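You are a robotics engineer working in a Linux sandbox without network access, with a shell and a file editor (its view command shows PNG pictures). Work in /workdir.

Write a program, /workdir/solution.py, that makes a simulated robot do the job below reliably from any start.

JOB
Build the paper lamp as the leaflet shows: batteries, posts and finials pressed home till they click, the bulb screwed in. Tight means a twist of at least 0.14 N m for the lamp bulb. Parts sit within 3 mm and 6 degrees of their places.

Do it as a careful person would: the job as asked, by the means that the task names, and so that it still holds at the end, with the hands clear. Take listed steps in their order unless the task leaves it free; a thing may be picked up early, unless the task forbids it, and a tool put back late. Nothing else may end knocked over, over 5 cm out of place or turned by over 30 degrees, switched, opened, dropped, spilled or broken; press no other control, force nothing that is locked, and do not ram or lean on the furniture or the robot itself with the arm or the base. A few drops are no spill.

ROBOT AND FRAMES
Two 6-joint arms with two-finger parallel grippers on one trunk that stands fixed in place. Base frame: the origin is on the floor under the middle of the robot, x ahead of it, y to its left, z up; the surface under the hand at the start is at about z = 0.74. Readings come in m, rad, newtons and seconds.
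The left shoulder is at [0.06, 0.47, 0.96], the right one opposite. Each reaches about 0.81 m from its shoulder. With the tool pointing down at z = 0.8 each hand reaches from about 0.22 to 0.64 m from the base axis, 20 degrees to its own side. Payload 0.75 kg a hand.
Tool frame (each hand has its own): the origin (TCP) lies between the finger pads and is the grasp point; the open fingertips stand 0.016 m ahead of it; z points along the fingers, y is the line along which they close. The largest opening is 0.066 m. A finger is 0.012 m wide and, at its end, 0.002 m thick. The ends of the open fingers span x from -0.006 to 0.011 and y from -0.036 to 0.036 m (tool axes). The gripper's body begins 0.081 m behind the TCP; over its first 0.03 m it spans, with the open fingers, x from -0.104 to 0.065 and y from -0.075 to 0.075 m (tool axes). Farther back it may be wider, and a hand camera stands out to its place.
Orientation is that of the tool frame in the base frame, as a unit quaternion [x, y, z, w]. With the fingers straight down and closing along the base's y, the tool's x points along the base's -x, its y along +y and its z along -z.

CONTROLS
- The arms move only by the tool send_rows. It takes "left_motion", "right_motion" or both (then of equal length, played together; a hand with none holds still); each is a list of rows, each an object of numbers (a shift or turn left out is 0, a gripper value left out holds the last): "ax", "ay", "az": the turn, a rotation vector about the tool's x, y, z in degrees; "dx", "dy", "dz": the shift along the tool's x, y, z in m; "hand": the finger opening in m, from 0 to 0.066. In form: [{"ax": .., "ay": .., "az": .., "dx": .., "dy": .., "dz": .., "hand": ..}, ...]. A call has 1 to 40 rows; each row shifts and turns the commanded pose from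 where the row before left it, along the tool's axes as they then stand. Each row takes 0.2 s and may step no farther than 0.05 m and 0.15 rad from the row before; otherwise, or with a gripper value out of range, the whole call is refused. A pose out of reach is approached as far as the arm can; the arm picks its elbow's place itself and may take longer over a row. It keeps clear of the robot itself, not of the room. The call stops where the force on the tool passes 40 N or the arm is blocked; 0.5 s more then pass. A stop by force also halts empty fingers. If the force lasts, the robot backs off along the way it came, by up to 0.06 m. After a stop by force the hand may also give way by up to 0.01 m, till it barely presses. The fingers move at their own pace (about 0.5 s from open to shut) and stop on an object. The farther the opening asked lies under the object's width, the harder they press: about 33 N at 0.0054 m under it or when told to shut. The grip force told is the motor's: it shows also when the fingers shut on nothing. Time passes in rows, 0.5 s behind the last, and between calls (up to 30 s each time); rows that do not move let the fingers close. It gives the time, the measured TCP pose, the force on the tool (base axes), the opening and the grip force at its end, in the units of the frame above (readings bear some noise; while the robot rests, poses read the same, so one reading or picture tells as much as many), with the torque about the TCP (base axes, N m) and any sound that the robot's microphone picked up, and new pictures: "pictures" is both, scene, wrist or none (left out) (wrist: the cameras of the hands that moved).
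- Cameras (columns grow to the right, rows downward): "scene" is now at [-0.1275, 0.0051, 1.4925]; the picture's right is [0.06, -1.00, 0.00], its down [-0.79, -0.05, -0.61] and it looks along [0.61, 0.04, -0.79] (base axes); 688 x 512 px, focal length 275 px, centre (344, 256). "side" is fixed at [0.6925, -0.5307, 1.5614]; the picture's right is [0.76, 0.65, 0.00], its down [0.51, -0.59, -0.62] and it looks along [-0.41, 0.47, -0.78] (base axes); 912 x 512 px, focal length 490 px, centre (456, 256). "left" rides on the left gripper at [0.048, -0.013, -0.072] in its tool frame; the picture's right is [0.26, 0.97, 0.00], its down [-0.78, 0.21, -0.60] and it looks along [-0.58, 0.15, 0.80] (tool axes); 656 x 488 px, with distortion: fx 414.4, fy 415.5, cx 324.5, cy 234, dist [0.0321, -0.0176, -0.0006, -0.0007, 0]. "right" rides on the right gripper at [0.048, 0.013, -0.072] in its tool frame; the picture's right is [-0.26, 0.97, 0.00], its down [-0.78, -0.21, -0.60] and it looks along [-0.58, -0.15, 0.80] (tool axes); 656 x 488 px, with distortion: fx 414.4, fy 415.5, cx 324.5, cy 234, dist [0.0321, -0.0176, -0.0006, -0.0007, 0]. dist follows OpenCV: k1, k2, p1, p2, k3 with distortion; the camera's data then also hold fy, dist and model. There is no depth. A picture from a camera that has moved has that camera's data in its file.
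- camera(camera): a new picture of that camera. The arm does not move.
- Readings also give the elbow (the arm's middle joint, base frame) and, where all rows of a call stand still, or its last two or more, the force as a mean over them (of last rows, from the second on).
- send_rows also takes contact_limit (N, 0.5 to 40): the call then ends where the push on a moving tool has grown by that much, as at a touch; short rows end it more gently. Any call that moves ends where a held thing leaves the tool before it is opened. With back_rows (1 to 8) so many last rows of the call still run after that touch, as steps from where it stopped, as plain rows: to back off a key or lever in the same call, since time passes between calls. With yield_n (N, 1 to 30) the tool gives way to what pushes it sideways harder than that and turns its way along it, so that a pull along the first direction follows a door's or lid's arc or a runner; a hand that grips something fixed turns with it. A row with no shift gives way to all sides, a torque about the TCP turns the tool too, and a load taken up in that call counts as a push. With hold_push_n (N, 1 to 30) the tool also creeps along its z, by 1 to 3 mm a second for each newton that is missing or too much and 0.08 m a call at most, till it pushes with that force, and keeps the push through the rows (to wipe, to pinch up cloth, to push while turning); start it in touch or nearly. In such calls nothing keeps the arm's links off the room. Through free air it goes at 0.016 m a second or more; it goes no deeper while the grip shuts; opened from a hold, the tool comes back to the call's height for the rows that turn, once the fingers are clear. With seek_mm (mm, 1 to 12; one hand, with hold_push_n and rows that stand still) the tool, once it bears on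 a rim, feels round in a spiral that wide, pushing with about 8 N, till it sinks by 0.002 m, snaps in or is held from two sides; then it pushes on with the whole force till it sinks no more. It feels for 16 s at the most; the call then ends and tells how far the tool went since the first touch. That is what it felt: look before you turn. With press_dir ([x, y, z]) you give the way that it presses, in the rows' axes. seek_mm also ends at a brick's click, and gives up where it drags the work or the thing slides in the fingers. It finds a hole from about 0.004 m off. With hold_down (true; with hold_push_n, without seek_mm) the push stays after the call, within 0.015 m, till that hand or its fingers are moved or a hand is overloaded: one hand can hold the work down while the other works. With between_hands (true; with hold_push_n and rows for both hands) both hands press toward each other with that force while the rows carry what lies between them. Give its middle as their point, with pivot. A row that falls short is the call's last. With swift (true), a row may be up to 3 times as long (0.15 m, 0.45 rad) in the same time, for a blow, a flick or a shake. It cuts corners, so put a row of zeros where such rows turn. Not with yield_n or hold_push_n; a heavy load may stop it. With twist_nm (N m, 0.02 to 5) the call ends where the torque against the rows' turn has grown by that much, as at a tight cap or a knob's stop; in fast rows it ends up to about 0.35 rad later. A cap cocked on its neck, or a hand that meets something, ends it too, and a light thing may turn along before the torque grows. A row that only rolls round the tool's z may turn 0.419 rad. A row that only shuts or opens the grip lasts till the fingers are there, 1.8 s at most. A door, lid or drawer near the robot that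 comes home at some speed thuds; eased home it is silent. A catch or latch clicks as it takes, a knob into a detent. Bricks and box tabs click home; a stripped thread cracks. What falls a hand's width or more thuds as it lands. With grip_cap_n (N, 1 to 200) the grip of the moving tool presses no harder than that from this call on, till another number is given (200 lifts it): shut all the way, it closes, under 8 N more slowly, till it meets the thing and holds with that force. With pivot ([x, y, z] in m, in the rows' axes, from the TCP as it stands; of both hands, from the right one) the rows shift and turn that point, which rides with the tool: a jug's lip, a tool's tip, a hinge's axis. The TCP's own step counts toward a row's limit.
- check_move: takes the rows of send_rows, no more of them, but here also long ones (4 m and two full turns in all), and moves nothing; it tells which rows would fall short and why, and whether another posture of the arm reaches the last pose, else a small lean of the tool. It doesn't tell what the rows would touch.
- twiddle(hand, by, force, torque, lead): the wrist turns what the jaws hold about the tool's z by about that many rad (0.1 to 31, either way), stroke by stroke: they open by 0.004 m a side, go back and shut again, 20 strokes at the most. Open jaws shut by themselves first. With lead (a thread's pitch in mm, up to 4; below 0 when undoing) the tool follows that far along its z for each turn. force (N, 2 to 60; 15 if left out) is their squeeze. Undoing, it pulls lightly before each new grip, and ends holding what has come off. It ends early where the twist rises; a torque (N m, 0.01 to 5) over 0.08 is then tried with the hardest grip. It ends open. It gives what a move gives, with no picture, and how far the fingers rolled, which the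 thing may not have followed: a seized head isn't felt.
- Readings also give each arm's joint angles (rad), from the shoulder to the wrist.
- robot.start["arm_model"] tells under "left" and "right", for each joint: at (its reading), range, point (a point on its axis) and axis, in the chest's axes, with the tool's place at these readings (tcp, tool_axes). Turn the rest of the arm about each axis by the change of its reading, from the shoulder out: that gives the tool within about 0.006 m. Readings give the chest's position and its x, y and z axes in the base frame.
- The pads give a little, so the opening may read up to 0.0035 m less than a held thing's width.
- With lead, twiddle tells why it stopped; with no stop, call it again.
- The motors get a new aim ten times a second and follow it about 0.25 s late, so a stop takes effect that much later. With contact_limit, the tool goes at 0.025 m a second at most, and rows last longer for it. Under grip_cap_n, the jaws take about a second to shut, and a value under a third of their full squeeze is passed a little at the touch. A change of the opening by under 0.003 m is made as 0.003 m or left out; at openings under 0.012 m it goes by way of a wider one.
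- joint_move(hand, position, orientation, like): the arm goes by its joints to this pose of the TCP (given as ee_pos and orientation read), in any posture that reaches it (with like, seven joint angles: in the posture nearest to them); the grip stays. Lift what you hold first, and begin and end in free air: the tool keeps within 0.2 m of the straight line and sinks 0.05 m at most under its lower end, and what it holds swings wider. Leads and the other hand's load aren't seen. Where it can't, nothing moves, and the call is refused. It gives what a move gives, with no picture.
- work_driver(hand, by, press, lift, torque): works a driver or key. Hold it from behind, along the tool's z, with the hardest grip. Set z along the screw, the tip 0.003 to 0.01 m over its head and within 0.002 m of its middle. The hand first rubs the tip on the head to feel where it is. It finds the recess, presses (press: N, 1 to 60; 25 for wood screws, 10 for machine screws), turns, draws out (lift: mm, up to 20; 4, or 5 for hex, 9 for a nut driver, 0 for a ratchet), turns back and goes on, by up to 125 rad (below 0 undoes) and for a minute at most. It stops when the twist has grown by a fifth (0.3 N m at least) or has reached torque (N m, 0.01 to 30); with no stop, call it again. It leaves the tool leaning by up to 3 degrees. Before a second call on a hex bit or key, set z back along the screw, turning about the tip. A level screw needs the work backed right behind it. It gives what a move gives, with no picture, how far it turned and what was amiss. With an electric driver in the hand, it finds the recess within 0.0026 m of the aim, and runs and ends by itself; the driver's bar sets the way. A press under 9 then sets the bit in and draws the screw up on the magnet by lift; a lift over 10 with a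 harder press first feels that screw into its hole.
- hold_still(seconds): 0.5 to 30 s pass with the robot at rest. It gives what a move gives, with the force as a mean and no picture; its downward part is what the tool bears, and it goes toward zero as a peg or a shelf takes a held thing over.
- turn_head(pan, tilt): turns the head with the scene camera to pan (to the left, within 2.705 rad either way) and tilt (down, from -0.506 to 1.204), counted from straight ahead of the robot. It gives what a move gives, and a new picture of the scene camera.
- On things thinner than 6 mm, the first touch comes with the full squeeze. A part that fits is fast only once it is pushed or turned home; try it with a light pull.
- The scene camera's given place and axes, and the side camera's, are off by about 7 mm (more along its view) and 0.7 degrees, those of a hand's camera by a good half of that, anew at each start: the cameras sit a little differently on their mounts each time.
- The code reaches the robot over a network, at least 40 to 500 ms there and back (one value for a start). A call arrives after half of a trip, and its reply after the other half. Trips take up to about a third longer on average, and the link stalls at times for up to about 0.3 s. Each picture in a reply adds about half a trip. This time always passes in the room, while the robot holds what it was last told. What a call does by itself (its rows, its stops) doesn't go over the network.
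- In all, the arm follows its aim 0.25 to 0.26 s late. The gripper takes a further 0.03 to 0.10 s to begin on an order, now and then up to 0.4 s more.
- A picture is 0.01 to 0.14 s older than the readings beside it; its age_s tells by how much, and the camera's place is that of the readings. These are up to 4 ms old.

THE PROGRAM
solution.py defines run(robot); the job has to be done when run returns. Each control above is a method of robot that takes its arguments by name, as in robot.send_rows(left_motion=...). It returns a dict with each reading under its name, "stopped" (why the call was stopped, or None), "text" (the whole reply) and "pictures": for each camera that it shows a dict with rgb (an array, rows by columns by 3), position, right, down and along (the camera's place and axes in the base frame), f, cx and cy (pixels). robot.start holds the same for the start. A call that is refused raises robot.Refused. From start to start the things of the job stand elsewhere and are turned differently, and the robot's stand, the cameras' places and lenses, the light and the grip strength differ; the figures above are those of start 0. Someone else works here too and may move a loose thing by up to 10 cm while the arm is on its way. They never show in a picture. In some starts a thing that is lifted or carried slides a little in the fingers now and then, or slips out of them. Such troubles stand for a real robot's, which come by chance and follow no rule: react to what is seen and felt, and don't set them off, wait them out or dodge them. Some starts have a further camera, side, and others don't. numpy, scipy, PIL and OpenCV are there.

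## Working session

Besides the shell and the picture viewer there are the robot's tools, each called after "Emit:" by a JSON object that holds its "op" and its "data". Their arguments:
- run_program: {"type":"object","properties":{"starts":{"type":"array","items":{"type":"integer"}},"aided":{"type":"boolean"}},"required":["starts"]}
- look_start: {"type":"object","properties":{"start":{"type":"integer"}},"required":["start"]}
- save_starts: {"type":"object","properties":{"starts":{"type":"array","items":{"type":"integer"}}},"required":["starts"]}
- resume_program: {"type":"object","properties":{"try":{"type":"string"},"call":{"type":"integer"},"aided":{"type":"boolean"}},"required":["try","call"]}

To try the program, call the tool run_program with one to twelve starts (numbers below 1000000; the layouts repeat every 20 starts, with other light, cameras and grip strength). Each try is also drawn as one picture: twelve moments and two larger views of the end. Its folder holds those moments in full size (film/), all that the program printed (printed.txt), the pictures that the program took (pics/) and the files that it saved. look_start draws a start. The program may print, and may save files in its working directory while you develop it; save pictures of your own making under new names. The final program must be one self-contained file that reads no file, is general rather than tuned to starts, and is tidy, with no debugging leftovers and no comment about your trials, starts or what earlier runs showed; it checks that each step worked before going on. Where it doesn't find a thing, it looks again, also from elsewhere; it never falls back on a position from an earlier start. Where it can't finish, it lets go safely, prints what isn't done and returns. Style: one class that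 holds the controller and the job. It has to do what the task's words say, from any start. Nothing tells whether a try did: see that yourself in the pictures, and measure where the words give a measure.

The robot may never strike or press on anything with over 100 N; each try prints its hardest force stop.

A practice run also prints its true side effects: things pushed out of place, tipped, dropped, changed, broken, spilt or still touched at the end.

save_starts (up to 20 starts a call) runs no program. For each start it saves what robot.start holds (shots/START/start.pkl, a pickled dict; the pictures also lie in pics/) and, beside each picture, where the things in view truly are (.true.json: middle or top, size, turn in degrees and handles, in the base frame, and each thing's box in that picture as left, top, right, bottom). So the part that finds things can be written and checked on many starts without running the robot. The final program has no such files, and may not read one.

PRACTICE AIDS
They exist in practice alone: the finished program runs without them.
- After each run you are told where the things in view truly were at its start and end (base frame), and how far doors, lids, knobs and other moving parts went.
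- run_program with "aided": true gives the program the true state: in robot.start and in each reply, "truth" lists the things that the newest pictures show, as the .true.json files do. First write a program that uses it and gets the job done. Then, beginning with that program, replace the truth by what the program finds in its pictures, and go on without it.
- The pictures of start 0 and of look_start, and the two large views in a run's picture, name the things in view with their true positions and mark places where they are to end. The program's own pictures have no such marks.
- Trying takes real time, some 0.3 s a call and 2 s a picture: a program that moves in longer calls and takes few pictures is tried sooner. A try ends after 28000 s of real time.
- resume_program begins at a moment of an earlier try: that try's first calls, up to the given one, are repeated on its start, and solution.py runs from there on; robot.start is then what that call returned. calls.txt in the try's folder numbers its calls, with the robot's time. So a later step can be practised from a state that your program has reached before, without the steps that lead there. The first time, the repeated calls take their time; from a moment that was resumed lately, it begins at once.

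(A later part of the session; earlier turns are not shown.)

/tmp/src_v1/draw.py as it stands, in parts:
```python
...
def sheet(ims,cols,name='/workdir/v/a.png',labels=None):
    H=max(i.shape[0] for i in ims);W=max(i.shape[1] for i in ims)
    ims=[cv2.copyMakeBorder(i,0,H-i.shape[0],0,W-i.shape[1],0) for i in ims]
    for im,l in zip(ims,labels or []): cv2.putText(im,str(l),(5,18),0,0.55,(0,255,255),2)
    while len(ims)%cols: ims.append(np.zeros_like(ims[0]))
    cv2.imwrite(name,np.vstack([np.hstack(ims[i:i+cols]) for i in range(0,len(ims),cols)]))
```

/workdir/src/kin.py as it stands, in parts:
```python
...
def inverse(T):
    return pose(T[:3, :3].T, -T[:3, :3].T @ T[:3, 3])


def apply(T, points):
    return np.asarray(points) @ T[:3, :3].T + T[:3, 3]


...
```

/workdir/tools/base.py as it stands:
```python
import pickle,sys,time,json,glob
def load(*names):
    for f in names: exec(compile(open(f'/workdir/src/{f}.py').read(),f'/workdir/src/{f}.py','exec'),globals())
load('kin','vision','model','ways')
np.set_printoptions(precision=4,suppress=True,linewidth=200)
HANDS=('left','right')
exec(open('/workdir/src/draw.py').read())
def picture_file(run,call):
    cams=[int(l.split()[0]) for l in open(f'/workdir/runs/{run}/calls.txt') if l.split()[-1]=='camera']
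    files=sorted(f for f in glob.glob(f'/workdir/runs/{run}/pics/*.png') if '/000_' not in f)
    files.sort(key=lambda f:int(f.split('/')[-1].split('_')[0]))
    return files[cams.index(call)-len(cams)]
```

```bash
cd /workdir; cat > tools/partcrop.py <<'EOF'
# partcrop.py run x y z size shots... : raw crops round a kit point
exec(open('/workdir/tools/base.py').read())
run=sys.argv[1]; P=np.array(list(map(float,sys.argv[2:5]))); S=int(sys.argv[5]); ims=[];labs=[]
L=[e for e in pickle.load(open(f'/workdir/runs/{run}/log.pkl','rb')) if 'shot' in e]
for e in L:
    if sys.argv[6:] and str(e['shot']) not in sys.argv[6:]: continue
    for v in e['views']:
        p=apply(inverse(v['C']),P)
        if p[2]<0.03: continue
        uv=p[:2]/p[2]*415+[324.5,234]
        if not(0<uv[0]<656 and 0<uv[1]<488): continue
        im=cv2.imread(picture_file(run,v['call'])); r=int(S*1e-3*415/p[2])
        ims.append(cv2.resize(cv2.getRectSubPix(im,(r,r),tuple(map(float,uv))),(300,300),interpolation=cv2.INTER_CUBIC)); labs.append(f"{e['shot']}{v['h'][0]} {p[2]:.2f}")
sheet(ims[:16],4,labels=labs)
EOF
python3 tools/partcrop.py 013_start7 -0.1218 -0.426 0.005 60 $(seq 1 16); cat src/draw.py
```

```text
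def draw(seen,scale=1,rot=True,gamma=0.7):
    im=(255*(seen.view.rgb[...,::-1]/255.)**gamma).astype('u1').copy()
    im=cv2.resize(im,None,fx=scale,fy=scale,interpolation=cv2.INTER_CUBIC if scale>1 else cv2.INTER_AREA)
    uv,_=project(seen,[]); good=getattr(seen,'good',np.zeros(len(uv)))
    for (u,v),g,d in zip((uv+0.5)*scale-0.5,good,seen.differs):
        c=((0,255,0) if d else (255,255,0)) if g>0.3 else ((0,0,255) if d else (255,0,255))
        iu,iv=int(round(u)),int(round(v))
        if 0<=iu<im.shape[1]-1 and 0<=iv<im.shape[0]-1: im[iv:iv+1+(scale>1.2),iu:iu+1+(scale>1.2)]=c
    return im[::-1,::-1].copy() if rot else im
def sheet(ims,cols,name='/workdir/v/a.png',labels=None):
    H=max(i.shape[0] for i in ims);W=max(i.shape[1] for i in ims)
    ims=[cv2.copyMakeBorder(i,0,H-i.shape[0],0,W-i.shape[1],0) for i in ims]
    for im,l in zip(ims,labels or []): cv2.putText(im,str(l),(5,18),0,0.55,(0,255,255),2)
    while len(ims)%cols: ims.append(np.zeros_like(ims[0]))
    cv2.imwrite(name,np.vstack([np.hstack(ims[i:i+cols]) for i in range(0,len(ims),cols)]))
```

View /workdir/v/a.png

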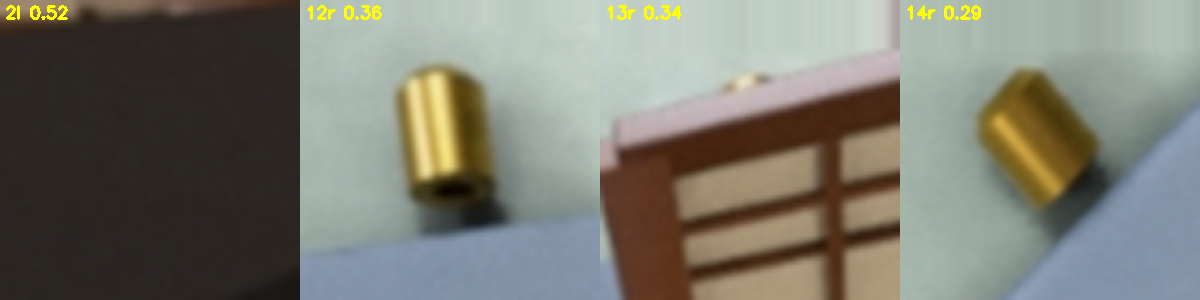

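```bash
cd /workdir; python3 tools/partcrop.py 013_start2 0.0516 -0.1516 0.01 40 $(seq 1 130) >/dev/null; cp v/a.png v/b.png;  python3 tools/partcrop.py 013_start2 0.06 0.06 0.195 45 $(seq 112 135)
```

```text
(no output)
```

View /workdir/v/a.png

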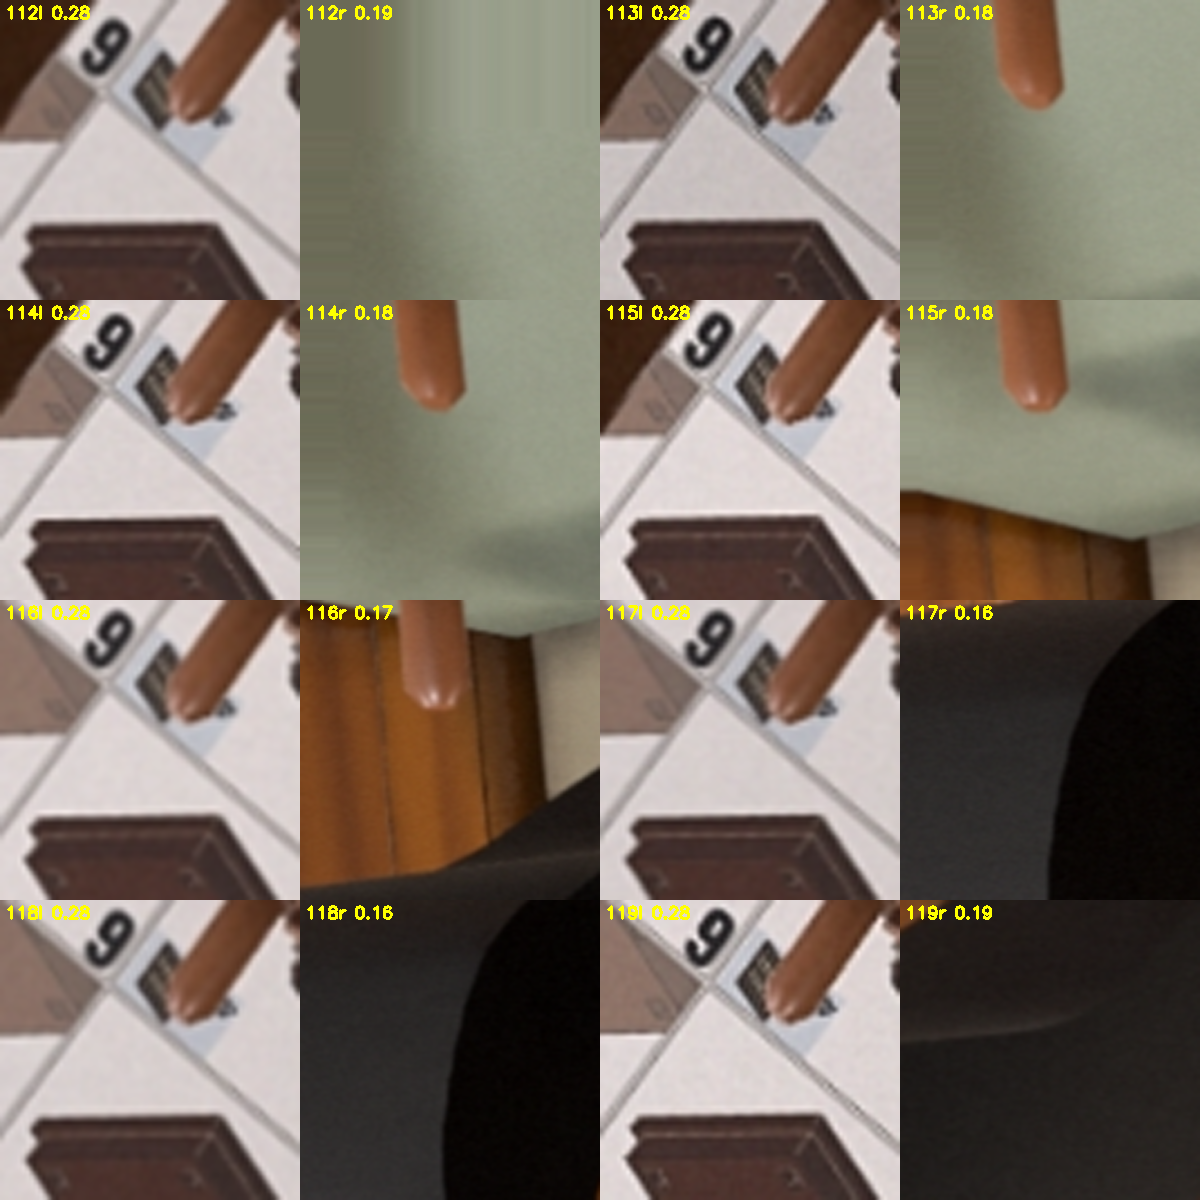

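```bash
cd /workdir; ls; wc -l src/*.py tools/*.py; cat build.sh; cat src/kin.py
```

```text
ba.pkl
build.sh
lag.pkl
pics
runs
shots
solution.py
src
start0
tools
v
   523 src/core.py
    77 src/dev.py
    15 src/draw.py
    18 src/exp1.py
    31 src/exp10.py
    36 src/exp2.py
    26 src/exp3.py
   128 src/exp4.py
    19 src/exp5.py
    82 src/exp6.py
    26 src/exp7.py
    14 src/exp8.py
    17 src/exp9.py
    60 src/explib.py
   418 src/job.py
   169 src/kin.py
    50 src/kin0.py
   197 src/model.py
    38 src/model0.py
    24 src/shapes0.py
    12 src/t1.py
   345 src/vision.py
   325 src/vision0.py
    46 src/ways.py
    43 tools/ba.py
    12 tools/base.py
    21 tools/body.py
    18 tools/bulbs.py
    31 tools/colours.py
    23 tools/common.py
    13 tools/crop.py
    54 tools/dry.py
    15 tools/fine.py
    47 tools/fingerfit.py
     6 tools/hyst.py
     9 tools/hyst2.py
    11 tools/hyst3.py
    11 tools/lagfit.py
    30 tools/lagfit2.py
    30 tools/lagfit3.py
    23 tools/lagfit4.py
    32 tools/lagtest.py
    11 tools/loctest.py
    12 tools/logtile.py
    10 tools/ocrop.py
    18 tools/panelreach.py
    14 tools/partcrop.py
    20 tools/reach.py
    26 tools/replay.py
    13 tools/servo.py
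    29 tools/sf1.py
    23 tools/shapefit.py
    16 tools/sheet0.py
    17 tools/stiff.py
    26 tools/tight.py
    13 tools/tile.py
    21 tools/torq.py
    11 tools/zoom.py
  3405 total
#!/bin/bash
# build.sh exp -> solution.py with dev harness
cd /workdir/src; cat kin.py vision.py model.py ways.py core.py $( [ -f job.py ] && echo job.py ) draw.py dev.py $(for f in "$@"; do echo $f.py; done) > ../solution.py; python3 -c "import ast;ast.parse(open('../solution.py').read())"
"""Builds the paper lamp with two arms.

A solid model of the kit and the grippers is fitted to the edges in the hand cameras' pictures. One Kalman
filter draws from these fits both the places of the parts and the errors of the arms' own readings.
"""
from functools import partial
from types import SimpleNamespace as Record

import cv2
import numpy as np
from scipy.spatial.transform import Rotation

# ---------------------------------------------------------------- poses

UP = np.array([0.0, 0.0, 1.0])


def rx(angle):
    c, s = np.cos(angle), np.sin(angle)
    return np.array([[1, 0, 0], [0, c, -s], [0, s, c]])


def ry(angle):
    c, s = np.cos(angle), np.sin(angle)
    return np.array([[c, 0, s], [0, 1, 0], [-s, 0, c]])


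def rz(angle):
    c, s = np.cos(angle), np.sin(angle)
    return np.array([[c, -s, 0], [s, c, 0], [0, 0, 1]])


def skew(v):
    return np.array([[0, -v[2], v[1]], [v[2], 0, -v[0]], [-v[1], v[0], 0]])


def expm(vector):
    return cv2.Rodrigues(np.array(vector, float))[0]


def logm(R):
    return Rotation.from_matrix(R).as_rotvec()


def pose(R=np.eye(3), at=(0, 0, 0)):
    T = np.eye(4)
    T[:3, :3], T[:3, 3] = R, at
    return T


def shift(x, y, z):
    return pose(at=(x, y, z))


def inverse(T):
    return pose(T[:3, :3].T, -T[:3, :3].T @ T[:3, 3])


def apply(T, points):
    return np.asarray(points) @ T[:3, :3].T + T[:3, 3]


def nudge(step):
    return pose(expm(step[3:]), step[:3])


def offset(A, B):
    """The shift and turn that lead from pose A to pose B, in the axes of A."""
    D = inverse(A) @ B
    return np.r_[D[:3, 3], logm(D[:3, :3])]


def adjoint(D):
    """Turns a small step of the frame D into the same motion of the frame that D is given in."""
    A = np.zeros((6, 6))
    A[:3, :3] = A[3:, 3:] = D[:3, :3]
    A[:3, 3:] = skew(D[:3, 3]) @ D[:3, :3]
    return A


def variances(*sigmas):
    return np.diag(np.hstack(sigmas) ** 2)


# ---------------------------------------------------------------- the arms

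SIDE = {'left': -1.0, 'right': 1.0}
UPPER_ARM, ELBOW_OFFSET, FOREARM, HAND = np.hypot(0.3, 0.06), np.arctan2(0.06, 0.3), 0.3, 0.1997
LOWEST = np.array([-3.0, -1.7, 0.4, -2.95, 0.2, -2.99])
HIGHEST = np.array([3.0, 1.19, 3.0, 2.95, 2.14, 2.99])
DEAD_BAND = np.array([0.003, 0.019, 0.008, 0.0035, 0.0045, 0.004])
LAGS = np.array([0.0, -0.016, -0.004, 0.0, -0.002, 0.0]) + np.outer((-1, 1), DEAD_BAND)
STIFFNESS = np.array([100.0, 170.0, 220.0, 18.0, 55.0, 13.0])
FOREARM_MASS = HAND_MASS = 0.9
OPEN = 0.066


def chain(side, q):
    """The tool's pose, and a point and the axis of each joint, seen from the shoulder."""
    waist = rz(side * q[0])
    upper = waist @ ry(q[1])
    fore = upper @ ry(q[2])
    roll = fore @ rz(side * q[3])
    tool = roll @ ry(q[4]) @ rz(side * q[5])
    elbow = upper @ [0.06, 0, 0.3]
    wrist = elbow + FOREARM * fore[:, 2]
    points = np.array([np.zeros(3), np.zeros(3), elbow, wrist, wrist, wrist])
    axes = np.array([side * UP, waist[:, 1], waist[:, 1], side * fore[:, 2], roll[:, 1], side * tool[:, 2]])
    return pose(tool, wrist + HAND * tool[:, 2]), points, axes


def forward(side, q):
    return chain(side, q)[0]


def jacobian(side, q):
    T, points, axes = chain(side, q)
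    return np.vstack([np.cross(axes, T[:3, 3] - points).T, axes.T])


def backward(side, T):
    """The joint angles for a pose of the tool, elbow up; a stretched arm if the pose is too far."""
    wrist = T[:3, 3] - HAND * T[:3, 2]
    azimuth, radius = np.arctan2(wrist[1], wrist[0]), np.hypot(wrist[0], wrist[1])
    bend = np.arccos(np.clip((wrist @ wrist - UPPER_ARM ** 2 - FOREARM ** 2) / (2 * UPPER_ARM * FOREARM), -1, 1))
    slope = np.arctan2(radius, wrist[2]) - np.arctan2(FOREARM * np.sin(bend), UPPER_ARM + FOREARM * np.cos(bend))
    M = (rz(azimuth) @ ry(slope + bend)).T @ T[:3, :3]
    return np.array([side * azimuth, slope - ELBOW_OFFSET, bend + ELBOW_OFFSET, side * np.arctan2(M[1, 2], M[0, 2]),
                     np.arccos(np.clip(M[2, 2], -1, 1)), side * np.arctan2(M[2, 1], -M[2, 0])])


def weight_torques(side, q):
    """What the forearm and the hand weigh on the elbow and the first two joints of the wrist."""
    T, points, axes = chain(side, q)
    lever = axes[:, [1, 0]] * [9.81, -9.81]
    fore = (lever[2] * (points[3] - points[2])[:2]).sum() / 2 * FOREARM_MASS
    hand = (lever[2:5] * (points[3] + 0.08 * T[:3, 2] - points[2:5])[:, :2]).sum(1) * HAND_MASS
    return hand + [fore, 0, 0]


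def slack(q):
    """How far the joints are from the ends of their useful range."""
    return min((q - LOWEST).min(), (HIGHEST - q).min())


def tool_axes(heading, lean):
    """Fingers that close level and lean from straight down toward the heading, with the camera below them."""
    return rz(heading) @ ry(np.pi - lean)


def upright(T):
    """The pose, tipped by the least turn that sets its z axis straight up."""
    axis = np.cross(T[:3, 2], UP)
    size = max(np.linalg.norm(axis), 1e-9)
    return pose(expm(axis / size * np.arctan2(size, T[2, 2])) @ T[:3, :3], T[:3, 3])


def rows_between(side, a, b):
    """Rows for the robot that carry its aim from one set of joint angles to another."""
    for count in range(1, 100):
        poses = [forward(side, q) for q in np.linspace(a, b, count + 1)]
        steps = np.array([offset(A, B) for A, B in zip(poses, poses[1:])])
        if np.linalg.norm(steps[:, :3], axis=1).max() < 0.0495 and np.linalg.norm(steps[:, 3:], axis=1).max() < 0.148:
            break
    return [as_row(step) for step in steps]


def as_row(step):
    return dict(zip(('dx', 'dy', 'dz', 'ax', 'ay', 'az'), map(float, np.r_[step[:3], np.degrees(step[3:])])))
```

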